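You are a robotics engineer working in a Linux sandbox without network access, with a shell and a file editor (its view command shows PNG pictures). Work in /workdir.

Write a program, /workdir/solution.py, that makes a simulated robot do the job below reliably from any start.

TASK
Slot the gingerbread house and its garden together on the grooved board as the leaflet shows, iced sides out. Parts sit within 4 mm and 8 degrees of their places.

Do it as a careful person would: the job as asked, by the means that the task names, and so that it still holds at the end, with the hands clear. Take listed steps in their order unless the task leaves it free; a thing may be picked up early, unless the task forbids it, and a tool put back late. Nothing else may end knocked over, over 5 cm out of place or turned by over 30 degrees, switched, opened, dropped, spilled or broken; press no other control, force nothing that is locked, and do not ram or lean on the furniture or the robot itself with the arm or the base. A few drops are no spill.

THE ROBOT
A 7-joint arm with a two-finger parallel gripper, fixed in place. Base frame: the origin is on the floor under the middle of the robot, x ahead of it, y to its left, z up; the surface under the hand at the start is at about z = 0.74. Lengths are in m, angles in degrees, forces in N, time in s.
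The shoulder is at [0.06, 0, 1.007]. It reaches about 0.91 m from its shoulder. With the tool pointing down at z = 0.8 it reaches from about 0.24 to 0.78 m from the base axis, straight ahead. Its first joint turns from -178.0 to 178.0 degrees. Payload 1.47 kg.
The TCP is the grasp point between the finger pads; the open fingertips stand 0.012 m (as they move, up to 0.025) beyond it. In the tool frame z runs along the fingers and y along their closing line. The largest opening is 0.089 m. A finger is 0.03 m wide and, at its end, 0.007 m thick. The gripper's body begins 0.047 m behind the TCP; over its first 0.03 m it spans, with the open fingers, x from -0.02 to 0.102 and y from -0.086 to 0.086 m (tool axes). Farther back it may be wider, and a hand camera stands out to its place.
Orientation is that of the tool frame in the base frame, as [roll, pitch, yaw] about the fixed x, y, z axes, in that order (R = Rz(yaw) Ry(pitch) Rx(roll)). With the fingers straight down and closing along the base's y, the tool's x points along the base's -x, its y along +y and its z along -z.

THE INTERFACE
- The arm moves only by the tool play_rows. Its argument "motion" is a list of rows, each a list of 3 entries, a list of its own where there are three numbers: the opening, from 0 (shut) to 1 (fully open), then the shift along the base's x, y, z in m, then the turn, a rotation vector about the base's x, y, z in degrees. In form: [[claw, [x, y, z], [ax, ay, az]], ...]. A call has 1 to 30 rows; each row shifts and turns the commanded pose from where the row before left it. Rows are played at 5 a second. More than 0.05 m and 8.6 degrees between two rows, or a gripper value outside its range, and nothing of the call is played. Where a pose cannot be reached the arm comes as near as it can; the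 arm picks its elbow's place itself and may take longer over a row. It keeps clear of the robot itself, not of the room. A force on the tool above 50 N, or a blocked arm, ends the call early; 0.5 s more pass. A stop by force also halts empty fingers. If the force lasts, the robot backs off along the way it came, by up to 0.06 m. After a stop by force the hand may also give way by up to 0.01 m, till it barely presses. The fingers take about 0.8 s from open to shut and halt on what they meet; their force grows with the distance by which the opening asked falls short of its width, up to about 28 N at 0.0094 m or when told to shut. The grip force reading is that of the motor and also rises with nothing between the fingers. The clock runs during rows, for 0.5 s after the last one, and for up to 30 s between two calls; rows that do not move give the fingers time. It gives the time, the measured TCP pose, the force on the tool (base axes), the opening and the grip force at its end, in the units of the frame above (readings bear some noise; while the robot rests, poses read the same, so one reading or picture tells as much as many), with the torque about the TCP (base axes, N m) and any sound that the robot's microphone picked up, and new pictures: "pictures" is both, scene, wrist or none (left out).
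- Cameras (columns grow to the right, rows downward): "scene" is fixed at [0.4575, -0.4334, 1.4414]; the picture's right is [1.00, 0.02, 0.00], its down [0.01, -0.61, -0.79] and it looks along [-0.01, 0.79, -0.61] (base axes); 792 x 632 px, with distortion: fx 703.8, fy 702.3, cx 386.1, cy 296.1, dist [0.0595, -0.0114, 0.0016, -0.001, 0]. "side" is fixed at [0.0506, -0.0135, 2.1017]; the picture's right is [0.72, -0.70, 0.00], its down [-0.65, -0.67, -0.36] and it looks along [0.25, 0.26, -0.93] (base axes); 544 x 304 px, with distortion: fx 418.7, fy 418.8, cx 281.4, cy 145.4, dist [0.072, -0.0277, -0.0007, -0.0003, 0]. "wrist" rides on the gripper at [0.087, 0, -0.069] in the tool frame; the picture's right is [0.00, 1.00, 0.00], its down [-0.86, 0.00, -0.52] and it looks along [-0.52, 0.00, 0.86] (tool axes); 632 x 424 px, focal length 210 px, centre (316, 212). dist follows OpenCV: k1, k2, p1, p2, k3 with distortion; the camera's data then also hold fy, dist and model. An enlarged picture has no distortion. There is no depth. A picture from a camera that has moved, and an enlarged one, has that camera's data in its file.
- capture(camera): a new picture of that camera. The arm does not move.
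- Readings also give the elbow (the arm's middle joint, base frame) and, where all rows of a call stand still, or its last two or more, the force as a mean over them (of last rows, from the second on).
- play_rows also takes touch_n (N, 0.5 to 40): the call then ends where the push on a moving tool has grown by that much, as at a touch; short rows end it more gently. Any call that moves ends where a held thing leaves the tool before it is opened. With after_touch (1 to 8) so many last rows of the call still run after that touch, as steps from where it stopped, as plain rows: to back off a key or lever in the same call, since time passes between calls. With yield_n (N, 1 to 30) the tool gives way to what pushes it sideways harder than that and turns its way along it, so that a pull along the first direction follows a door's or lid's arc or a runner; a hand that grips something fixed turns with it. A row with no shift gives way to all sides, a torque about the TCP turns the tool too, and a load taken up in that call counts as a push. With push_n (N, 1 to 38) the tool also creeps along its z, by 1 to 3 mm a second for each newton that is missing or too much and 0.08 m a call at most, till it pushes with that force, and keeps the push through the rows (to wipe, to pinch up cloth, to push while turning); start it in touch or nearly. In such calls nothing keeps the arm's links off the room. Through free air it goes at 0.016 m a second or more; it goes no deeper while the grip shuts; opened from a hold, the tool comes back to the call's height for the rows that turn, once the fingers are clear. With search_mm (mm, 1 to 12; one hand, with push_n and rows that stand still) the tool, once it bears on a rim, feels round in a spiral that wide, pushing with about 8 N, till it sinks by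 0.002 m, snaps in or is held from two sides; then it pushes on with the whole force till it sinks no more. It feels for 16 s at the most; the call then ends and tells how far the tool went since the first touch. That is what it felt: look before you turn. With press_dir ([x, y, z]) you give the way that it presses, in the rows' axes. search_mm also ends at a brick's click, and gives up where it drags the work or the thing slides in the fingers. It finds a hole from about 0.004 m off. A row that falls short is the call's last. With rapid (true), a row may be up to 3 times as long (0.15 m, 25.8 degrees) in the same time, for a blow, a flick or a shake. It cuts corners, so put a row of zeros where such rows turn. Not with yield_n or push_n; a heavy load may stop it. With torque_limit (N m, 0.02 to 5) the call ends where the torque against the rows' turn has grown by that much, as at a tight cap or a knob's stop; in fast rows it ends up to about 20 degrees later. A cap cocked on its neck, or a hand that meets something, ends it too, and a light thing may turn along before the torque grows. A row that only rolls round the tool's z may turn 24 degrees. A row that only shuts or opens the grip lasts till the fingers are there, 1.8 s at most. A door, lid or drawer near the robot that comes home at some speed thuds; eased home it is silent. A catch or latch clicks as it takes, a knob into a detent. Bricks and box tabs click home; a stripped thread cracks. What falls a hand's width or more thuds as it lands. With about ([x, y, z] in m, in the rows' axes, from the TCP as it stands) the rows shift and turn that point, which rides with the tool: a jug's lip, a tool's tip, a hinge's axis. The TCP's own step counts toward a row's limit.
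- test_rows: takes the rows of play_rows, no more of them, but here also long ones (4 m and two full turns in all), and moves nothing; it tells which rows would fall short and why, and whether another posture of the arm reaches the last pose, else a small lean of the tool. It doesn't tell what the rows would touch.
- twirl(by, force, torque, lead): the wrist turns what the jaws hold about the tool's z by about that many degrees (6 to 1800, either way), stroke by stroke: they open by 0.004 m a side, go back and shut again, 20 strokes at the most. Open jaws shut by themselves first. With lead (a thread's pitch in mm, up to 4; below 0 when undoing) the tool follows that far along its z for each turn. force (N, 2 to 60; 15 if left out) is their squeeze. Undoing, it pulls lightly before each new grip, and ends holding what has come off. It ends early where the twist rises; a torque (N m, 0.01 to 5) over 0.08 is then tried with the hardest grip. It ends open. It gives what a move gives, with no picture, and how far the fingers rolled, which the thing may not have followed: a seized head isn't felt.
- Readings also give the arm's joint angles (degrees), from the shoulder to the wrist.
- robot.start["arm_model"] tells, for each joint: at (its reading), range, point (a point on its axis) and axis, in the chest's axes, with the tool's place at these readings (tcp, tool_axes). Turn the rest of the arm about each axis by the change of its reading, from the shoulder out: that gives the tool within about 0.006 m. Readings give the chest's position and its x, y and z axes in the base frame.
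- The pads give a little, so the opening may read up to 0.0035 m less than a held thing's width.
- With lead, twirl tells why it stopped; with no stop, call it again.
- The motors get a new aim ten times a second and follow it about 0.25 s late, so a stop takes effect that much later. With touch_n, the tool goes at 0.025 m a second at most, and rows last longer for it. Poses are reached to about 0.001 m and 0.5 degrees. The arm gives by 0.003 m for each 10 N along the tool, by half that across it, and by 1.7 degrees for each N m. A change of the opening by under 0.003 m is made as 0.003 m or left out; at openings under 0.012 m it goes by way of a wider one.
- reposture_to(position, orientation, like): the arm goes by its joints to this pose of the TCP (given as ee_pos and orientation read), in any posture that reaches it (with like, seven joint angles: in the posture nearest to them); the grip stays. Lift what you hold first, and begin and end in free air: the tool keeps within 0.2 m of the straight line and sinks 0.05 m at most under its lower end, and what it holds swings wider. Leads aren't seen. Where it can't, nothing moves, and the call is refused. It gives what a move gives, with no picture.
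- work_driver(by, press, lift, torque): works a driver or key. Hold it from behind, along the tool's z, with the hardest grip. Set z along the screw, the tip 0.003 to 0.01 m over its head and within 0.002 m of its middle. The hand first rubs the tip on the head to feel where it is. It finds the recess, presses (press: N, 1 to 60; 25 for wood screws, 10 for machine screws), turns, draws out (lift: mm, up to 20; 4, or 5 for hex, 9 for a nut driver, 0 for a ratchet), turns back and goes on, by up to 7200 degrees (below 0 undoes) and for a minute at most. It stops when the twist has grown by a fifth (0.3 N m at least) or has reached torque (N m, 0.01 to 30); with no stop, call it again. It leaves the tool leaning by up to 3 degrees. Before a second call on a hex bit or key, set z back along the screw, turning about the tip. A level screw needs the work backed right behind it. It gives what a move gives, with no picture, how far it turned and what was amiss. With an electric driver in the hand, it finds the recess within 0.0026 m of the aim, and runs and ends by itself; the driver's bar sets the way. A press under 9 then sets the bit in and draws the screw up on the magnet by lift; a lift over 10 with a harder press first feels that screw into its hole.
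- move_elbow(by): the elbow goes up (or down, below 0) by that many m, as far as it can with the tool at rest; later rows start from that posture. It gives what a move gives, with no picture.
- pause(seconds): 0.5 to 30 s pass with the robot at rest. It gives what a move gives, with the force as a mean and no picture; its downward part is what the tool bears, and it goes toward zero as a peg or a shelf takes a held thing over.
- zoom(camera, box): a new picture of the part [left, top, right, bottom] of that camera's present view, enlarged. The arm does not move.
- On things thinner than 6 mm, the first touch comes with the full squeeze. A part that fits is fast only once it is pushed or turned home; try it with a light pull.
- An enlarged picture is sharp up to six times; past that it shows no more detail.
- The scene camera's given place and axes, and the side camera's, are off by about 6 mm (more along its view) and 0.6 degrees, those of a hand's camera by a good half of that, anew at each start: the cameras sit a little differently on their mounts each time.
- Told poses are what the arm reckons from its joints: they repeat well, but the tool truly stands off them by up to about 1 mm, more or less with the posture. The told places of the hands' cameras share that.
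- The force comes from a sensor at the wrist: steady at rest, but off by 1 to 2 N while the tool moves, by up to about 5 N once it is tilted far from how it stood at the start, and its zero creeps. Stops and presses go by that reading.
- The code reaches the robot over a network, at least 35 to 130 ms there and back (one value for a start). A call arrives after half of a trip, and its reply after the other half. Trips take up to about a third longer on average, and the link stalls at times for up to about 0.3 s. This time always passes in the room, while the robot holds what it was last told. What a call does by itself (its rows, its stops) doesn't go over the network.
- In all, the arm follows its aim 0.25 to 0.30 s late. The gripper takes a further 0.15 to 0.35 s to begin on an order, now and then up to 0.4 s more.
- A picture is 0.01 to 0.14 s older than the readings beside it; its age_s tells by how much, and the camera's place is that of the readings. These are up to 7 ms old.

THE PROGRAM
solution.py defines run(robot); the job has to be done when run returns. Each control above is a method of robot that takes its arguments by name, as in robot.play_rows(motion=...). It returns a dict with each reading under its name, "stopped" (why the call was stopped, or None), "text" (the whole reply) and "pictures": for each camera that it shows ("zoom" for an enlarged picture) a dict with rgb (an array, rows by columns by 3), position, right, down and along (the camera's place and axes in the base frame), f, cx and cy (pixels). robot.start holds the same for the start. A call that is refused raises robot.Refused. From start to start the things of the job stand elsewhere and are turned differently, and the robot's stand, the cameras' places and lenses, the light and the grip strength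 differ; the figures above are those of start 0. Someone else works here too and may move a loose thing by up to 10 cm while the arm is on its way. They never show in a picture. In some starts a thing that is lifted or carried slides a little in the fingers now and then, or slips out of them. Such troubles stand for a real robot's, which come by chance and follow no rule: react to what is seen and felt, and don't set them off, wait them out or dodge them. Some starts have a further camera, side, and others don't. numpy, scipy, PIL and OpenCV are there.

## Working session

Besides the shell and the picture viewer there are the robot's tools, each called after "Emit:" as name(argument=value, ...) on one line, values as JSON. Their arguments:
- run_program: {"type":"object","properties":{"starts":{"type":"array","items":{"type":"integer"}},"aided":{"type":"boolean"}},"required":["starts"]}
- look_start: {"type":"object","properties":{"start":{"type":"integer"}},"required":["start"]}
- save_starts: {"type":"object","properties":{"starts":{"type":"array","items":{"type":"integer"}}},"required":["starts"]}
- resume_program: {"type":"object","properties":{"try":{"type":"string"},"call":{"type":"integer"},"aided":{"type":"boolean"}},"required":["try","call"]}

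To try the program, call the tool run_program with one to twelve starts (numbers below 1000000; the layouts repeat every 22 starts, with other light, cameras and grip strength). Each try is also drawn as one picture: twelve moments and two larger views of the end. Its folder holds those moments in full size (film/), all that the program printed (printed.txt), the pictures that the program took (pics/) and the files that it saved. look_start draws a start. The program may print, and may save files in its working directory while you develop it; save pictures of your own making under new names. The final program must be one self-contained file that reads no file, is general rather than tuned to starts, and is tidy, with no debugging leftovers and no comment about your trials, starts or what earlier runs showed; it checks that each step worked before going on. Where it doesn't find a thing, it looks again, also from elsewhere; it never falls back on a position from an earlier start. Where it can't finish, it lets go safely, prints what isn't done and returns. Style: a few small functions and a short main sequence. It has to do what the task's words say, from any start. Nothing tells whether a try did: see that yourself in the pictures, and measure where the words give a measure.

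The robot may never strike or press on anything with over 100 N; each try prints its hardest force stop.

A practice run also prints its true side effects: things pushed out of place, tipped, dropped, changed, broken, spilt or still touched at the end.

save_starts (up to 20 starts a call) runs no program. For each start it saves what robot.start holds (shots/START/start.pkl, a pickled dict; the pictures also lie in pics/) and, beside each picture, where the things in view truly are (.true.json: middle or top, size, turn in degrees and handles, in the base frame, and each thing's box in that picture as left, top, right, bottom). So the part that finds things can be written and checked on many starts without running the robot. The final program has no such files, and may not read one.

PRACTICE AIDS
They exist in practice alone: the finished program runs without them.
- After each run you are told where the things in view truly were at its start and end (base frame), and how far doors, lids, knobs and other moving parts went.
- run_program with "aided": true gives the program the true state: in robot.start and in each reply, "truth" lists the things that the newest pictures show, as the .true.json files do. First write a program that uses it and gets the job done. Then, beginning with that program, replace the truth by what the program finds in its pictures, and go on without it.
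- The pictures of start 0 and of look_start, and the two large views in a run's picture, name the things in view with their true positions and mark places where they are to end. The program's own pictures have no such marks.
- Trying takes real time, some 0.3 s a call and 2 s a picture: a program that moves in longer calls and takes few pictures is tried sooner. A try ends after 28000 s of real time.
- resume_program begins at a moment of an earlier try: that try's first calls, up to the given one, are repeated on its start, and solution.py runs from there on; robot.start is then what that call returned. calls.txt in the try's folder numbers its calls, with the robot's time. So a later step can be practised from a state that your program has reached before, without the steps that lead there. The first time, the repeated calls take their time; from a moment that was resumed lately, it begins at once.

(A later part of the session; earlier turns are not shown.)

View /workdir/pics/v.png

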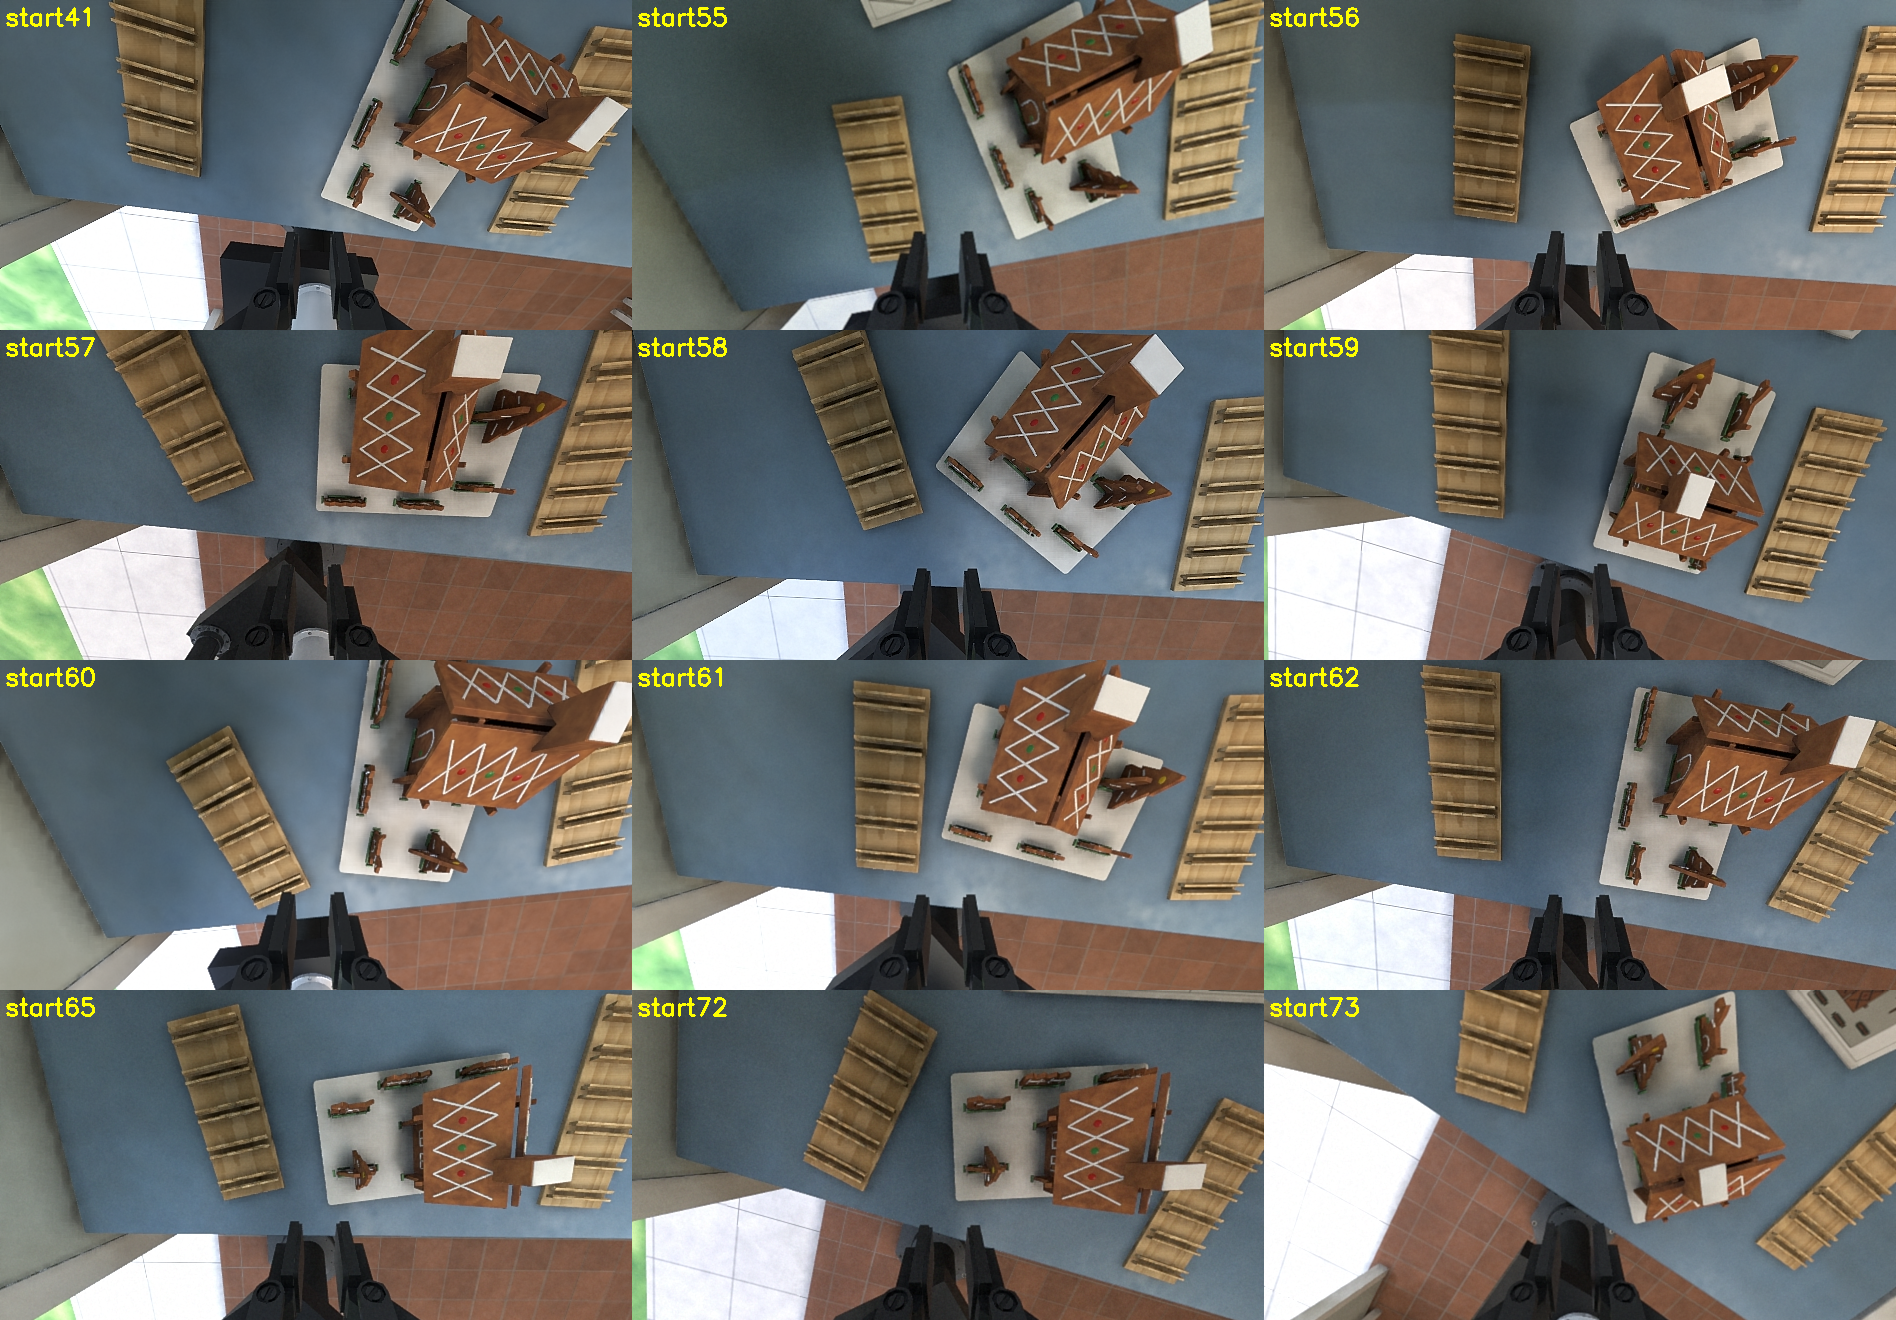

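Emit:
run_program(starts=[64,74,75,76,88,89,90,91,92,93], aided=false)

```text
start 64: the program ran to its end; ended at 1098 s after 456 calls; force stops 0; side effects: none; picture: runs/061_start64/film.png
truly, at the start (base frame, m): grooved board middle [0.452, 0.187, 0.749], turned -53.0 degrees; gingerbread fence middle [0.19, 0.396, 0.767], turned -56.0 degrees; gingerbread dog middle [0.237, 0.427, 0.778], turned -56.0 degrees; gingerbread wall middle [0.283, 0.459, 0.787], turned -56.0 degrees; gingerbread roof middle [0.329, 0.491, 0.79], turned -56.0 degrees; gingerbread door gable middle [0.376, 0.522, 0.815], turned -56.0 degrees; gingerbread fence middle [0.606, -0.056, 0.767], turned -59.0 degrees; gingerbread short tree middle [0.652, -0.028, 0.781], turned -59.0 degrees; gingerbread tall tree middle [0.697, -0.001, 0.797], turned -59.0 degrees; gingerbread wall middle [0.742, 0.027, 0.787], turned -59.0 degrees; gingerbread roof middle [0.787, 0.054, 0.79], turned -59.0 degrees; gingerbread window gable middle [0.833, 0.082, 0.815], turned -59.0 degrees; gingerbread chimney middle [0.213, 0.586, 0.762], turned 91.0 degrees; cooling rack middle [0.283, 0.459, 0.75], turned -56.0 degrees
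truly, at the end (base frame, m): grooved board middle [0.452, 0.187, 0.749], turned -53.0 degrees; gingerbread fence middle [0.324, 0.223, 0.769], turned 127.0 degrees; gingerbread dog middle [0.472, 0.076, 0.783], turned -53.0 degrees; gingerbread wall middle [0.419, 0.272, 0.789], turned -143.0 degrees; gingerbread roof middle [0.425, 0.266, 0.855], turned -143.0 degrees; gingerbread door gable middle [0.411, 0.212, 0.818], turned -53.0 degrees; gingerbread fence middle [0.398, 0.127, 0.769], turned 127.0 degrees; gingerbread short tree middle [0.548, 0.136, 0.783], turned -53.0 degrees; gingerbread tall tree middle [0.548, 0.137, 0.799], turned -143.0 degrees; gingerbread wall middle [0.47, 0.204, 0.789], turned 37.0 degrees; gingerbread roof middle [0.466, 0.211, 0.855], turned 37.0 degrees; gingerbread window gable middle [0.479, 0.263, 0.817], turned 127.0 degrees; gingerbread chimney middle [0.465, 0.253, 0.902], turned -53.0 degrees; cooling rack middle [0.719, 0.013, 0.75], turned -59.0 degrees
Looking for the wall: it slipped out of the fingers.

start 74: the program ran to its end; ended at 667 s after 285 calls; force stops 0; side effects: none; picture: runs/061_start74/film.png
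truly, at the start (base frame, m): grooved board middle [0.459, -0.229, 0.749], turned 76.0 degrees; gingerbread fence middle [0.309, 0.103, 0.767], turned -84.0 degrees; gingerbread dog middle [0.365, 0.108, 0.778], turned -84.0 degrees; gingerbread wall middle [0.421, 0.115, 0.787], turned -84.0 degrees; gingerbread roof middle [0.476, 0.121, 0.79], turned -84.0 degrees; gingerbread door gable middle [0.532, 0.126, 0.815], turned -84.0 degrees; gingerbread fence middle [0.331, -0.574, 0.767], turned -78.0 degrees; gingerbread short tree middle [0.382, -0.563, 0.781], turned -78.0 degrees; gingerbread tall tree middle [0.434, -0.551, 0.797], turned -78.0 degrees; gingerbread wall middle [0.486, -0.54, 0.787], turned -78.0 degrees; gingerbread roof middle [0.538, -0.529, 0.79], turned -78.0 degrees; gingerbread window gable middle [0.589, -0.517, 0.815], turned -78.0 degrees; gingerbread chimney middle [0.642, 0.102, 0.762], turned 101.0 degrees; cooling rack middle [0.46, -0.546, 0.75], turned -78.0 degrees; leaflet middle [0.809, -0.186, 0.873], turned -98.0 degrees
truly, at the end (base frame, m): grooved board middle [0.459, -0.229, 0.749], turned 76.0 degrees; gingerbread fence middle [0.511, -0.35, 0.769], turned 76.0 degrees; gingerbread dog middle [0.532, -0.142, 0.78], turned 76.0 degrees; gingerbread wall middle [0.415, -0.308, 0.789], turned -14.0 degrees; gingerbread roof middle [0.418, -0.3, 0.855], turned -14.0 degrees; gingerbread door gable middle [0.465, -0.277, 0.817], turned 76.0 degrees; gingerbread fence middle [0.54, -0.235, 0.769], turned -104.0 degrees; gingerbread short tree middle [0.439, -0.124, 0.783], turned 77.0 degrees; gingerbread tall tree middle [0.439, -0.123, 0.799], turned -14.0 degrees; gingerbread wall middle [0.435, -0.227, 0.789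], turned 166.0 degrees; gingerbread roof middle [0.434, -0.234, 0.855], turned 166.0 degrees; gingerbread window gable middle [0.384, -0.257, 0.817], turned -104.0 degrees; gingerbread chimney middle [0.401, -0.261, 0.901], turned 76.0 degrees; cooling rack middle [0.421, 0.115, 0.75], turned -84.0 degrees

start 75: the program ran to its end; ended at 656 s after 286 calls; force stops 0; side effects: none; picture: runs/061_start75/film.png
truly, at the start (base frame, m): grooved board middle [0.481, -0.099, 0.749], turned 163.0 degrees; gingerbread fence middle [0.317, 0.126, 0.767], turned -74.0 degrees; gingerbread dog middle [0.371, 0.141, 0.778], turned -74.0 degrees; gingerbread wall middle [0.425, 0.158, 0.787], turned -74.0 degrees; gingerbread roof middle [0.479, 0.173, 0.79], turned -74.0 degrees; gingerbread door gable middle [0.533, 0.189, 0.815], turned -74.0 degrees; gingerbread fence middle [0.383, -0.381, 0.767], turned -84.0 degrees; gingerbread short tree middle [0.436, -0.376, 0.781], turned -84.0 degrees; gingerbread tall tree middle [0.489, -0.37, 0.797], turned -84.0 degrees; gingerbread wall middle [0.541, -0.365, 0.787], turned -84.0 degrees; gingerbread roof middle [0.594, -0.36, 0.79], turned -84.0 degrees; gingerbread window gable middle [0.647, -0.355, 0.815], turned -84.0 degrees; gingerbread chimney middle [0.544, 0.305, 0.762], turned 14.0 degrees; cooling rack middle [0.425, 0.158, 0.75], turned -74.0 degrees
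truly, at the end (base frame, m): grooved board middle [0.481, -0.099, 0.749], turned 163.0 degrees; gingerbread fence middle [0.605, -0.053, 0.769], turned 163.0 degrees; gingerbread dog middle [0.399, -0.022, 0.78], turned 163.0 degrees; gingerbread wall middle [0.557, -0.148, 0.789], turned 73.0 degrees; gingerbread roof middle [0.55, -0.145, 0.855], turned 73.0 degrees; gingerbread door gable middle [0.529, -0.096, 0.817], turned 163.0 degrees; gingerbread fence middle [0.491, -0.018, 0.769], turned -17.0 degrees; gingerbread short tree middle [0.374, -0.113, 0.783], turned -17.0 degrees; gingerbread tall tree middle [0.373, -0.113, 0.799], turned 73.0 degrees; gingerbread wall middle [0.476, -0.124, 0.789], turned -107.0 degrees; gingerbread roof middle [0.484, -0.126, 0.855], turned -107.0 degrees; gingerbread window gable middle [0.505, -0.176, 0.817], turned -17.0 degrees; gingerbread chimney middle [0.51, -0.16, 0.901], turned -17.0 degrees; cooling rack middle [0.425, 0.158, 0.75], turned -74.0 degrees; cooling rack middle [0.514, -0.368, 0.75], turned -84.0 degrees

start 76: the program ran to its end; ended at 781 s after 343 calls; force stops 0; side effects: none; picture: runs/061_start76/film.png
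truly, at the start (base frame, m): grooved board middle [0.481, 0.418, 0.749], turned -53.0 degrees; gingerbread fence middle [0.117, 0.453, 0.767], turned -44.0 degrees; gingerbread dog middle [0.157, 0.492, 0.778], turned -44.0 degrees; gingerbread wall middle [0.196, 0.533, 0.787], turned -44.0 degrees; gingerbread roof middle [0.235, 0.573, 0.79], turned -44.0 degrees; gingerbread door gable middle [0.275, 0.613, 0.815], turned -44.0 degrees; gingerbread fence middle [0.599, 0.045, 0.767], turned -24.0 degrees; gingerbread short tree middle [0.621, 0.093, 0.781], turned -24.0 degrees; gingerbread tall tree middle [0.642, 0.142, 0.797], turned -24.0 degrees; gingerbread wall middle [0.663, 0.191, 0.787], turned -24.0 degrees; gingerbread roof middle [0.684, 0.239, 0.79], turned -24.0 degrees; gingerbread window gable middle [0.706, 0.288, 0.815], turned -24.0 degrees; gingerbread chimney middle [0.353, 0.674, 0.762], turned -15.0 degrees; cooling rack middle [0.196, 0.533, 0.75], turned -44.0 degrees
truly, at the end (base frame, m): grooved board middle [0.481, 0.419, 0.749], turned -53.0 degrees; gingerbread fence middle [0.354, 0.456, 0.769], turned 127.0 degrees; gingerbread dog middle [0.502, 0.308, 0.78], turned -53.0 degrees; gingerbread wall middle [0.449, 0.503, 0.789], turned -143.0 degrees; gingerbread roof middle [0.455, 0.498, 0.855], turned -143.0 degrees; gingerbread door gable middle [0.44, 0.444, 0.817], turned -53.0 degrees; gingerbread fence middle [0.427, 0.358, 0.769], turned -53.0 degrees; gingerbread short tree middle [0.577, 0.368, 0.783], turned -53.0 degrees; gingerbread tall tree middle [0.577, 0.369, 0.799], turned 37.0 degrees; gingerbread wall middle [0.5, 0.437, 0.789], turned 37.0 degrees; gingerbread roof middle [0.495, 0.443, 0.855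], turned 37.0 degrees; gingerbread window gable middle [0.507, 0.495, 0.817], turned 127.0 degrees; gingerbread chimney middle [0.495, 0.486, 0.902], turned -53.0 degrees; cooling rack middle [0.196, 0.533, 0.75], turned -44.0 degrees; cooling rack middle [0.653, 0.166, 0.75], turned -24.0 degrees

start 88: the program ran to its end; ended at 680 s after 287 calls; force stops 0; side effects: none; picture: runs/061_start88/film.png
truly, at the start (base frame, m): grooved board middle [0.391, 0.315, 0.749], turned -143.0 degrees; gingerbread fence middle [0.159, 0.476, 0.767], turned -26.0 degrees; gingerbread dog middle [0.185, 0.526, 0.778], turned -26.0 degrees; gingerbread wall middle [0.209, 0.577, 0.787], turned -26.0 degrees; gingerbread roof middle [0.234, 0.628, 0.79], turned -26.0 degrees; gingerbread door gable middle [0.259, 0.678, 0.815], turned -26.0 degrees; gingerbread fence middle [0.578, 0.054, 0.767], turned -45.0 degrees; gingerbread short tree middle [0.616, 0.091, 0.781], turned -45.0 degrees; gingerbread tall tree middle [0.654, 0.128, 0.797], turned -45.0 degrees; gingerbread wall middle [0.692, 0.165, 0.787], turned -45.0 degrees; gingerbread roof middle [0.73, 0.202, 0.79], turned -45.0 degrees; gingerbread window gable middle [0.767, 0.24, 0.815], turned -45.0 degrees; gingerbread chimney middle [0.364, 0.514, 0.762], turned -51.0 degrees; cooling rack middle [0.673, 0.147, 0.75], turned -45.0 degrees
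truly, at the end (base frame, m): grooved board middle [0.391, 0.316, 0.749], turned -143.0 degrees; gingerbread fence middle [0.428, 0.443, 0.769], turned 37.0 degrees; gingerbread dog middle [0.281, 0.296, 0.78], turned -143.0 degrees; gingerbread wall middle [0.475, 0.349, 0.789], turned 127.0 degrees; gingerbread roof middle [0.469, 0.344, 0.855], turned 127.0 degrees; gingerbread door gable middle [0.417, 0.357, 0.817], turned -143.0 degrees; gingerbread fence middle [0.331, 0.372, 0.769], turned 37.0 degrees; gingerbread short tree middle [0.34, 0.221, 0.783], turned -143.0 degrees; gingerbread tall tree middle [0.34, 0.22, 0.799], turned 128.0 degrees; gingerbread wall middle [0.409, 0.297, 0.789], turned -53.0 degrees; gingerbread roof middle [0.415, 0.302, 0.855], turned -53.0 degrees; gingerbread window gable middle [0.468, 0.289, 0.817], turned 37.0 degrees; gingerbread chimney middle [0.457, 0.304, 0.901], turned 37.0 degrees; cooling rack middle [0.209, 0.577, 0.75], turned -26.0 degrees

start 89: the program ran to its end; ended at 947 s after 414 calls; force stops 0; side effects: none; picture: runs/061_start89/film.png
truly, at the start (base frame, m): grooved board middle [0.504, 0.338, 0.749], turned -63.0 degrees; gingerbread fence middle [0.239, 0.452, 0.767], turned -35.0 degrees; gingerbread dog middle [0.272, 0.497, 0.778], turned -35.0 degrees; gingerbread wall middle [0.304, 0.544, 0.787], turned -35.0 degrees; gingerbread roof middle [0.336, 0.59, 0.79], turned -35.0 degrees; gingerbread door gable middle [0.369, 0.636, 0.815], turned -35.0 degrees; gingerbread fence middle [0.596, 0.044, 0.767], turned -57.0 degrees; gingerbread short tree middle [0.641, 0.073, 0.781], turned -57.0 degrees; gingerbread tall tree middle [0.685, 0.102, 0.797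], turned -57.0 degrees; gingerbread wall middle [0.73, 0.13, 0.787], turned -57.0 degrees; gingerbread roof middle [0.774, 0.159, 0.79], turned -57.0 degrees; gingerbread window gable middle [0.819, 0.188, 0.815], turned -57.0 degrees; gingerbread chimney middle [0.152, 0.435, 0.762], turned 103.0 degrees; cooling rack middle [0.304, 0.544, 0.75], turned -35.0 degrees
truly, at the end (base frame, m): grooved board middle [0.504, 0.338, 0.749], turned -63.0 degrees; gingerbread fence middle [0.385, 0.397, 0.769], turned 117.0 degrees; gingerbread dog middle [0.505, 0.225, 0.78], turned -63.0 degrees; gingerbread wall middle [0.488, 0.427, 0.789], turned -153.0 degrees; gingerbread roof middle [0.492, 0.42, 0.855], turned -153.0 degrees; gingerbread door gable middle [0.469, 0.37, 0.817], turned -63.0 degrees; gingerbread fence middle [0.439, 0.289, 0.769], turned 117.0 degrees; gingerbread short tree middle [0.589, 0.271, 0.783], turned -63.0 degrees; gingerbread tall tree middle [0.59, 0.271, 0.799], turned 26.0 degrees; gingerbread wall middle [0.526, 0.352, 0.789], turned 27.0 degrees; gingerbread roof middle [0.523, 0.359, 0.855], turned 27.0 degrees; gingerbread window gable middle [0.544, 0.408, 0.817], turned 117.0 degrees; gingerbread chimney middle [0.53, 0.401, 0.902], turned -63.0 degrees; cooling rack middle [0.304, 0.544, 0.75], turned -35.0 degrees
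Looking for the fence: it slipped out of the fingers.

start 90: the program ran to its end; ended at 948 s after 394 calls; force stops 0; side effects: none; picture: runs/061_start90/film.png
truly, at the start (base frame, m): grooved board middle [0.483, 0.265, 0.749], turned 46.0 degrees; gingerbread fence middle [0.268, 0.375, 0.767], turned -28.0 degrees; gingerbread dog middle [0.296, 0.424, 0.778], turned -28.0 degrees; gingerbread wall middle [0.322, 0.474, 0.787], turned -28.0 degrees; gingerbread roof middle [0.349, 0.524, 0.79], turned -28.0 degrees; gingerbread door gable middle [0.376, 0.573, 0.815], turned -28.0 degrees; gingerbread fence middle [0.636, -0.035, 0.767], turned -24.0 degrees; gingerbread short tree middle [0.658, 0.013, 0.781], turned -24.0 degrees; gingerbread tall tree middle [0.68, 0.061, 0.797], turned -24.0 degrees; gingerbread wall middle [0.702, 0.109, 0.787], turned -24.0 degrees; gingerbread roof middle [0.724, 0.158, 0.79], turned -24.0 degrees; gingerbread window gable middle [0.746, 0.206, 0.815], turned -24.0 degrees; gingerbread chimney middle [0.07, 0.47, 0.762], turned 17.0 degrees; cooling rack middle [0.691, 0.085, 0.75], turned -24.0 degrees
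truly, at the end (base frame, m): grooved board middle [0.483, 0.265, 0.749], turned 46.0 degrees; gingerbread fence middle [0.467, 0.134, 0.769], turned 46.0 degrees; gingerbread dog middle [0.589, 0.302, 0.78], turned 46.0 degrees; gingerbread wall middle [0.405, 0.22, 0.789], turned -44.0 degrees; gingerbread roof middle [0.41, 0.226, 0.855], turned -44.0 degrees; gingerbread door gable middle [0.464, 0.222, 0.817], turned 46.0 degrees; gingerbread fence middle [0.551, 0.221, 0.769], turned 46.0 degrees; gingerbread short tree middle [0.519, 0.367, 0.783], turned 46.0 degrees; gingerbread tall tree middle [0.519, 0.367, 0.799], turned 136.0 degrees; gingerbread wall middle [0.462, 0.282, 0.789], turned 136.0 degrees; gingerbread roof middle [0.458, 0.275, 0.855], turned -44.0 degrees; gingerbread window gable middle [0.403, 0.28, 0.817], turned -134.0 degrees; gingerbread chimney middle [0.417, 0.267, 0.902], turned -134.0 degrees; cooling rack middle [0.322, 0.474, 0.75], turned -29.0 degrees
Looking for the roof: it slipped out of the fingers.
Looking for the dog: it slipped out of the fingers.

start 91: the program ran to its end; ended at 720 s after 313 calls; force stops 0; side effects: none; picture: runs/061_start91/film.png
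truly, at the start (base frame, m): grooved board middle [0.48, -0.044, 0.749], turned -60.0 degrees; gingerbread fence middle [0.338, 0.25, 0.767], turned -91.0 degrees; gingerbread dog middle [0.394, 0.248, 0.778], turned -91.0 degrees; gingerbread wall middle [0.45, 0.248, 0.787], turned -91.0 degrees; gingerbread roof middle [0.507, 0.247, 0.79], turned -91.0 degrees; gingerbread door gable middle [0.563, 0.246, 0.815], turned -91.0 degrees; gingerbread fence middle [0.349, -0.402, 0.767], turned -71.0 degrees; gingerbread short tree middle [0.399, -0.384, 0.781], turned -71.0 degrees; gingerbread tall tree middle [0.45, -0.367, 0.797], turned -71.0 degrees; gingerbread wall middle [0.5, -0.35, 0.787], turned -71.0 degrees; gingerbread roof middle [0.55, -0.333, 0.79], turned -71.0 degrees; gingerbread window gable middle [0.6, -0.315, 0.815], turned -71.0 degrees; gingerbread chimney middle [0.358, 0.394, 0.762], turned -114.0 degrees; cooling rack middle [0.475, -0.359, 0.75], turned -71.0 degrees; leaflet middle [0.81, 0.032, 0.873], turned -81.0 degrees; cooling rack middle [0.45, 0.248, 0.75], turned -91.0 degrees
truly, at the end (base frame, m): grooved board middle [0.48, -0.044, 0.749], turned -60.0 degrees; gingerbread fence middle [0.359, 0.008, 0.769], turned -60.0 degrees; gingerbread dog middle [0.486, -0.156, 0.78], turned -60.0 degrees; gingerbread wall middle [0.46, 0.044, 0.789], turned -150.0 degrees; gingerbread roof middle [0.464, 0.038, 0.855], turned -151.0 degrees; gingerbread door gable middle [0.443, -0.013, 0.817], turned -60.0 degrees; gingerbread fence middle [0.419, -0.097, 0.769], turned -60.0 degrees; gingerbread short tree middle [0.568, -0.108, 0.783], turned -61.0 degrees; gingerbread tall tree middle [0.569, -0.107, 0.799], turned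 29.0 degrees; gingerbread wall middle [0.502, -0.029, 0.789], turned 30.0 degrees; gingerbread roof middle [0.497, -0.021, 0.855], turned 29.0 degrees; gingerbread window gable middle [0.517, 0.029, 0.817], turned 119.0 degrees; gingerbread chimney middle [0.502, 0.021, 0.901], turned 119.0 degrees; cooling rack middle [0.45, 0.248, 0.75], turned -91.0 degrees; cooling rack middle [0.475, -0.359, 0.75], turned -71.0 degrees

start 92: the program ran to its end; ended at 686 s after 301 calls; force stops 0; side effects: none; picture: runs/061_start92/film.png
truly, at the start (base frame, m): grooved board middle [0.457, 0.459, 0.749], turned 42.0 degrees; gingerbread fence middle [0.183, 0.477, 0.767], turned -30.0 degrees; gingerbread dog middle [0.211, 0.525, 0.778], turned -30.0 degrees; gingerbread wall middle [0.238, 0.575, 0.787], turned -30.0 degrees; gingerbread roof middle [0.266, 0.624, 0.79], turned -30.0 degrees; gingerbread door gable middle [0.293, 0.673, 0.815], turned -30.0 degrees; gingerbread fence middle [0.561, 0.11, 0.767], turned -38.0 degrees; gingerbread short tree middle [0.594, 0.152, 0.781], turned -38.0 degrees; gingerbread tall tree middle [0.626, 0.194, 0.797], turned -38.0 degrees; gingerbread wall middle [0.659, 0.236, 0.787], turned -38.0 degrees; gingerbread roof middle [0.691, 0.278, 0.79], turned -38.0 degrees; gingerbread window gable middle [0.724, 0.32, 0.815], turned -38.0 degrees; gingerbread chimney middle [0.439, 0.703, 0.762], turned 179.0 degrees; cooling rack middle [0.238, 0.575, 0.75], turned -30.0 degrees
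truly, at the end (base frame, m): grooved board middle [0.457, 0.458, 0.749], turned 42.0 degrees; gingerbread fence middle [0.433, 0.329, 0.769], turned 42.0 degrees; gingerbread dog middle [0.566, 0.489, 0.78], turned 42.0 degrees; gingerbread wall middle [0.376, 0.418, 0.789], turned -48.0 degrees; gingerbread roof middle [0.383, 0.423, 0.855], turned -48.0 degrees; gingerbread door gable middle [0.435, 0.416, 0.817], turned 43.0 degrees; gingerbread fence middle [0.522, 0.41, 0.769], turned -138.0 degrees; gingerbread short tree middle [0.5, 0.557, 0.783], turned 42.0 degrees; gingerbread tall tree middle [0.501, 0.557, 0.799], turned -48.0 degrees; gingerbread wall middle [0.438, 0.476, 0.789], turned 132.0 degrees; gingerbread roof middle [0.432, 0.471, 0.855], turned 132.0 degrees; gingerbread window gable middle [0.379, 0.479, 0.817], turned -138.0 degrees; gingerbread chimney middle [0.39, 0.466, 0.902], turned 42.0 degrees; cooling rack middle [0.238, 0.575, 0.75], turned -30.0 degrees; cooling rack middle [0.642, 0.215, 0.75], turned -38.0 degrees

start 93: the program ran to its end; ended at 1202 s after 540 calls; force stops 0; side effects: none; picture: runs/061_start93/film.png
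truly, at the start (base frame, m): grooved board middle [0.469, 0.28, 0.749], turned 72.0 degrees; gingerbread fence middle [0.15, 0.355, 0.767], turned -48.0 degrees; gingerbread dog middle [0.192, 0.392, 0.778], turned -48.0 degrees; gingerbread wall middle [0.233, 0.431, 0.787], turned -48.0 degrees; gingerbread roof middle [0.275, 0.469, 0.79], turned -48.0 degrees; gingerbread door gable middle [0.316, 0.507, 0.815], turned -48.0 degrees; gingerbread fence middle [0.63, -0.028, 0.767], turned -56.0 degrees; gingerbread short tree middle [0.674, 0.001, 0.781], turned -56.0 degrees; gingerbread tall tree middle [0.718, 0.031, 0.797], turned -56.0 degrees; gingerbread wall middle [0.762, 0.06, 0.787], turned -56.0 degrees; gingerbread roof middle [0.806, 0.09, 0.79], turned -56.0 degrees; gingerbread window gable middle [0.85, 0.119, 0.815], turned -56.0 degrees; gingerbread chimney middle [0.375, 0.611, 0.762], turned 46.0 degrees; cooling rack middle [0.233, 0.431, 0.75], turned -48.0 degrees
truly, at the end (base frame, m): grooved board middle [0.469, 0.28, 0.749], turned 72.0 degrees; gingerbread fence middle [0.512, 0.157, 0.769], turned 72.0 degrees; gingerbread dog middle [0.547, 0.361, 0.78], turned 72.0 degrees; gingerbread wall middle [0.419, 0.205, 0.789], turned -18.0 degrees; gingerbread roof middle [0.422, 0.212, 0.855], turned -18.0 degrees; gingerbread door gable middle [0.471, 0.232, 0.817], turned 72.0 degrees; gingerbread fence middle [0.55, 0.271, 0.769], turned -108.0 degrees; gingerbread short tree middle [0.456, 0.388, 0.783], turned 72.0 degrees; gingerbread tall tree middle [0.456, 0.387, 0.799], turned -18.0 degrees; gingerbread wall middle [0.444, 0.285, 0.789], turned 162.0 degrees; gingerbread roof middle [0.442, 0.277, 0.855], turned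 162.0 degrees; gingerbread window gable middle [0.391, 0.258, 0.817], turned -108.0 degrees; gingerbread chimney middle [0.408, 0.252, 0.901], turned 72.0 degrees; cooling rack middle [0.233, 0.431, 0.75], turned -48.0 degrees
Looking for the wall: it slipped out of the fingers.
```

```bash
cd /workdir && cmp solution.py final_059.py && echo same && cat chk.py && python3 chk.py <<'EOF'
64 452 187 -53 324 223 472 76 419 272 425 266 411 212 398 127 548 136 548 137 470 204 466 211 479 263 465 253
74 459 -229 76 511 -350 532 -142 415 -308 418 -300 465 -277 540 -235 439 -124 439 -123 435 -227 434 -234 384 -257 401 -261
75 481 -99 163 605 -53 399 -22 557 -148 550 -145 529 -96 491 -18 374 -113 373 -113 476 -124 484 -126 505 -176 510 -160
76 481 419 -53 354 456 502 308 449 503 455 498 440 444 427 358 577 368 577 369 500 437 495 443 507 495 495 486
88 391 316 -143 428 443 281 296 475 349 469 344 417 357 331 372 340 221 340 220 409 297 415 302 468 289 457 304
89 504 338 -63 385 397 505 225 488 427 492 420 469 370 439 289 589 271 590 271 526 352 523 359 544 408 530 401
90 483 265 46 467 134 589 302 405 220 410 226 464 222 551 221 519 367 519 367 462 282 458 275 403 280 417 267
91 480 -44 -60.3 359 8 486 -156 460 44 464 38 443 -13 419 -97 568 -108 569 -107 502 -29 497 -21 517 29 502 21
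92 457 458 42 433 329 566 489 376 418 383 423 435 416 522 410 500 557 501 557 438 476 432 471 379 479 390 466
93 469 280 72 512 157 547 361 419 205 422 212 471 232 550 271 456 388 456 387 444 285 442 277 391 258 408 252
EOF
ls runs | tail -15; ls runs/061_start64 runs/061_start64/pics | tail -60
```

```text
same
"""lines: start, board x y yaw, then x y of fence dog wall roof door fence short tall wall roof window chimney (mm)"""
from dev import *
names='fence,dog,wall,roof,door gable,fence,short tree,tall tree,wall,roof,window gable,chimney'.split(',')
for l in sys.stdin:
    v=list(map(float,l.split()))
    if not v: continue
    P=moved(inv(pose(v[1],v[2],0,rz=v[3])),np.insert(np.reshape(v[4:],(12,2)),2,0,1))
    e=[min(norm((moved(pl,mid(make_part(n,pose())))-p)[:2]) for m,pl,_ in STEPS if m==n) for n,p in zip(names,P)]
    print(int(v[0]),'worst %.1f (%s)'%(max(e),names[np.argmax(e)]),np.round(e,1))
64 worst 1.6 (tall tree) [1.  1.6 0.8 1.  0.8 0.9 1.1 1.6 0.5 0.6 0.6 0.2]
74 worst 2.4 (roof) [0.3 0.2 1.4 2.4 0.5 1.2 1.  0.1 1.5 2.  1.  1.5]
75 worst 1.2 (roof) [0.3 1.1 0.4 1.2 0.1 1.  0.4 1.2 0.6 0.1 0.6 0.6]
76 worst 1.8 (roof) [1.3 0.7 0.7 1.8 0.8 1.2 1.1 1.6 1.  0.6 0.5 1.5]
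88 worst 2.1 (dog) [1.3 2.1 0.8 0.4 0.4 1.1 0.2 1.1 1.  0.6 0.9 0.9]
89 worst 1.9 (chimney) [1.8 1.  1.2 1.7 0.7 0.9 0.4 1.4 1.1 1.7 0.9 1.9]
90 worst 2.0 (wall) [0.6 1.8 0.5 0.6 1.2 0.8 0.4 0.4 2.  0.7 1.  1.3]
91 worst 1.8 (wall) [0.7 1.8 1.4 1.7 0.3 1.1 1.2 1.4 1.8 1.3 1.3 1.4]
92 worst 1.7 (roof) [0.9 0.3 0.5 1.7 0.7 1.5 0.3 1.3 1.4 1.7 1.3 1. ]
93 worst 1.7 (fence) [1.7 1.2 0.7 1.3 0.3 1.5 1.  0.5 0.3 0.4 0.4 0.8]
060_start61
060_start62
060_start65
060_start72
060_start73
061_start64
061_start74
061_start75
061_start76
061_start88
061_start89
061_start90
061_start91
061_start92
061_start93
395_zoom.json
395_zoom.png
397_zoom.json
397_zoom.png
399_zoom.json
399_zoom.png
401_zoom.json
401_zoom.png
404_wrist.json
404_wrist.png
411_wrist.json
411_wrist.png
417_zoom.json
417_zoom.png
419_zoom.json
419_zoom.png
421_zoom.json
421_zoom.png
423_zoom.json
423_zoom.png
427_wrist.json
427_wrist.png
433_wrist.json
433_wrist.png
439_zoom.json
439_zoom.png
441_zoom.json
441_zoom.png
443_zoom.json
443_zoom.png
445_zoom.json
445_zoom.png
449_wrist.json
449_wrist.png
454_wrist.json
454_wrist.png
483_zoom.json
483_zoom.png
485_zoom.json
485_zoom.png
487_zoom.json
487_zoom.png
489_zoom.json
489_zoom.png
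491_wrist.json
491_wrist.png
493_wrist.json
493_wrist.png
495_wrist.json
495_wrist.png
497_wrist.json
497_wrist.png
499_zoom.json
499_zoom.png
501_zoom.json
501_zoom.png
503_zoom.json
503_zoom.png
505_zoom.json
505_zoom.png
```

```bash
cd /workdir && ls runs/061_start64 runs/061_start64/film; cat runs/061_start64/printed.txt; tail -40 runs/061_start64/calls.txt | cut -c1-220; cat dev.py; wc -l solution.py
```

```text
runs/061_start64:
calls.txt
film
film.png
pics
printed.txt
solution.py

runs/061_start64/film:
00_0s.png
01_25s.png
02_80s.png
03_112s.png
04_158s.png
05_200s.png
06_358s.png
07_449s.png
08_617s.png
09_763s.png
10_995s.png
11_1098s.png
Looking for the wall: it slipped out of the fingers.
417 1031.6 s play_rows
418 1033.0 s play_rows
419 1033.8 s play_rows
420 1035.2 s play_rows
421 1038.2 s play_rows
422 1039.6 s play_rows
423 1040.5 s play_rows
424 1042.0 s play_rows
425 1045.0 s play_rows
426 1046.5 s play_rows
427 1047.3 s play_rows
428 1048.5 s play_rows
429 1051.5 s play_rows
430 1053.0 s play_rows
431 1054.8 s play_rows
432 1058.0 s play_rows
433 1064.0 s play_rows
434 1064.3 s zoom
435 1066.6 s play_rows
436 1066.8 s zoom
437 1069.0 s play_rows
438 1069.1 s zoom
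439 1071.2 s play_rows
440 1071.3 s zoom
441 1075.2 s play_rows
442 1075.3 s capture
443 1078.0 s play_rows
444 1078.1 s capture
445 1080.8 s play_rows
446 1080.9 s capture
447 1083.3 s play_rows
448 1083.4 s capture
449 1091.0 s play_rows
450 1091.1 s zoom
451 1093.4 s play_rows
452 1093.5 s zoom
453 1095.7 s play_rows
454 1095.8 s zoom
455 1097.9 s play_rows
456 1098.0 s zoom
import sys,time,pickle,glob
exec(''.join(open(f).read() for f in sorted(glob.glob('/workdir/src/*.py'))))
from lib_dev import mosaic,save
def tp(t): return pose(t['centre'][0]*1e3,t['centre'][1]*1e3,0,rz=t['yaw'])
def yaw(P): return math.degrees(math.atan2(P[1,0],P[0,0]))
def err(P,Q,sym=360):
    y=(yaw(P)-yaw(Q)+sym/2)%sym-sym/2
    return '%5.1f %5.1f'%(norm(P[:2,3]-Q[:2,3]),y)
class Fake:
    def __init__(s,start): s.start=start
def survey_data(s):
    d=pickle.load(open(f'/workdir/runs/008_start{s}/log.pkl','rb'))
    arm=Arm(Fake(d['start'])); V={}
    V['start']=[arm.view(c,d['start']['pictures'][c]) for c in arm.cameras]
    tr={}
    for e in d['log']:
        arm.hand.local=e['tool']; arm.width=e['width']
        V.setdefault(e['tag'],[]).append(arm.view(e['cam'],e['pic']))
        for t in e['truth'] or []: tr[(t['name'],tuple(t['centre']))]=t
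    return arm,V,list(tr.values())
def overlay(view,things,scale=1):
    im=cv2.resize(view.rgb.clip(0,255).astype(np.uint8),None,fx=scale,fy=scale,interpolation=cv2.INTER_CUBIC)
    im[cv2.resize(view.covered(),None,fx=scale,fy=scale,interpolation=cv2.INTER_NEAREST)>0,2]=160
    for thing,colour,points,pixels,normals in outlines(view,things):
        for p in pixels: cv2.circle(im,tuple(np.round(((p+0.5)*scale-0.5)*16).astype(int)),12,(255,255,0) if colour=='brown' else (255,0,255),-1,cv2.LINE_AA,4)
    return im
class Run:
        s.path=path if path.startswith('/') else '/workdir/runs/'+path
        d=pickle.load(open(s.path+'/looks.pkl','rb')); s.looks=d['looks']; s.calls=d['calls']; s.start=d['start']
        import lib_dev
        s.start['pictures']={c:lib_dev.pic(f'{s.path}/pics/000_{c}.png') for c in ('wrist','scene')}
    def index(s,n): return [i for i,l in enumerate(s.looks) if l['n']==n][0]
    def table(s,n):
        L=s.looks[s.index(n)]; arm=Arm(Fake(s.start)); t=Table(arm)
        arm.hand.local=arm.aim=L['hand']; arm.width=L['width']
        for k,v in L['cams'].items(): arm.cameras[k].local=v
        racks=list(RACKS)
        for name,par,local in L['things']:
            x=t.board if name=='board' else make_rack(*racks.pop(0))[0] if name=='rack' else make_leaflet() if name=='leaflet' else make_part(name,local)
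            x.local=local; t.things.append(x)
        al=t.things+[arm.hand]
        for x,(name,par,local) in zip(t.things,L['things']): x.parent=None if par is None else al[par]
        for x,k in zip(t.things,L.get('slack',[])): x.slack=k
        if 'room' in L: t.corners,t.walls=L['room']
        return t,(t.things[L['part']] if L['part'] is not None else None)
    def view(s,t,n):
        L=s.looks[s.index(n)]; p=dict(L['meta']); f=sorted(glob.glob(f'{s.path}/pics/*.png'),key=lambda f:int(f.split('/')[-1].split('_')[0]))[-len(s.looks):][s.index(n)]
        p['rgb']=cv2.imread(f)[:,:,::-1].copy(); t.arm.hand.local=L['hand']; t.arm.width=L['width']
        return t.arm.view(L['cam'],p)
    def list(s):
        return [(l['n'],l['cam'][0],l['stage'],l['things'][l['part']][0] if l['part'] is not None else None) for l in s.looks]
def mid(part):
    c=np.vstack([s.reshape(-1,3) for g in part.solids.values() for s in g]); return (c.min(0)+c.max(0))/2
def true_err(part,truth):
    P=part.pose; m=moved(P,mid(part)); c=[t for t in truth or [] if t['name'].endswith(part.name)]
    if not c: return np.full(3,np.nan)
    t=min(c,key=lambda t:norm(np.array(t['centre'])*1e3-m))
    return P[:3,:3].T@(np.array(t['centre'])*1e3-m)
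def six(P): return np.round(np.r_[P[:3,3],turn_between(np.eye(4),P)],1)
np.set_printoptions(suppress=True,linewidth=200)
def misses(view,things,part,scale=1):
    im=cv2.resize(view.rgb.clip(0,255).astype(np.uint8),None,fx=scale,fy=scale,interpolation=cv2.INTER_CUBIC); a=b=0
    tol=max(1.5,view.focal[0]/norm((part.pose-view.pose)[:3,3]))
    for thing,colour,points,pixels,normals in outlines(view,things):
        if thing is part:
            sh,seen=find_edges(view,colour,pixels,normals,3)
            for p,s,k in zip(pixels,sh,seen): cv2.circle(im,tuple(np.round(((p+0.5)*scale-0.5)*16).astype(int)),20,(0,255,0) if k and abs(s)<tol else (255,255,0) if k else (255,0,255),-1,cv2.LINE_AA,4); a+=k and abs(s)<tol; b+=1
    cv2.putText(im,'%d/%d'%(a,b),(5,25),0,0.8,(255,255,255),2)
    return im
1723 solution.py
```

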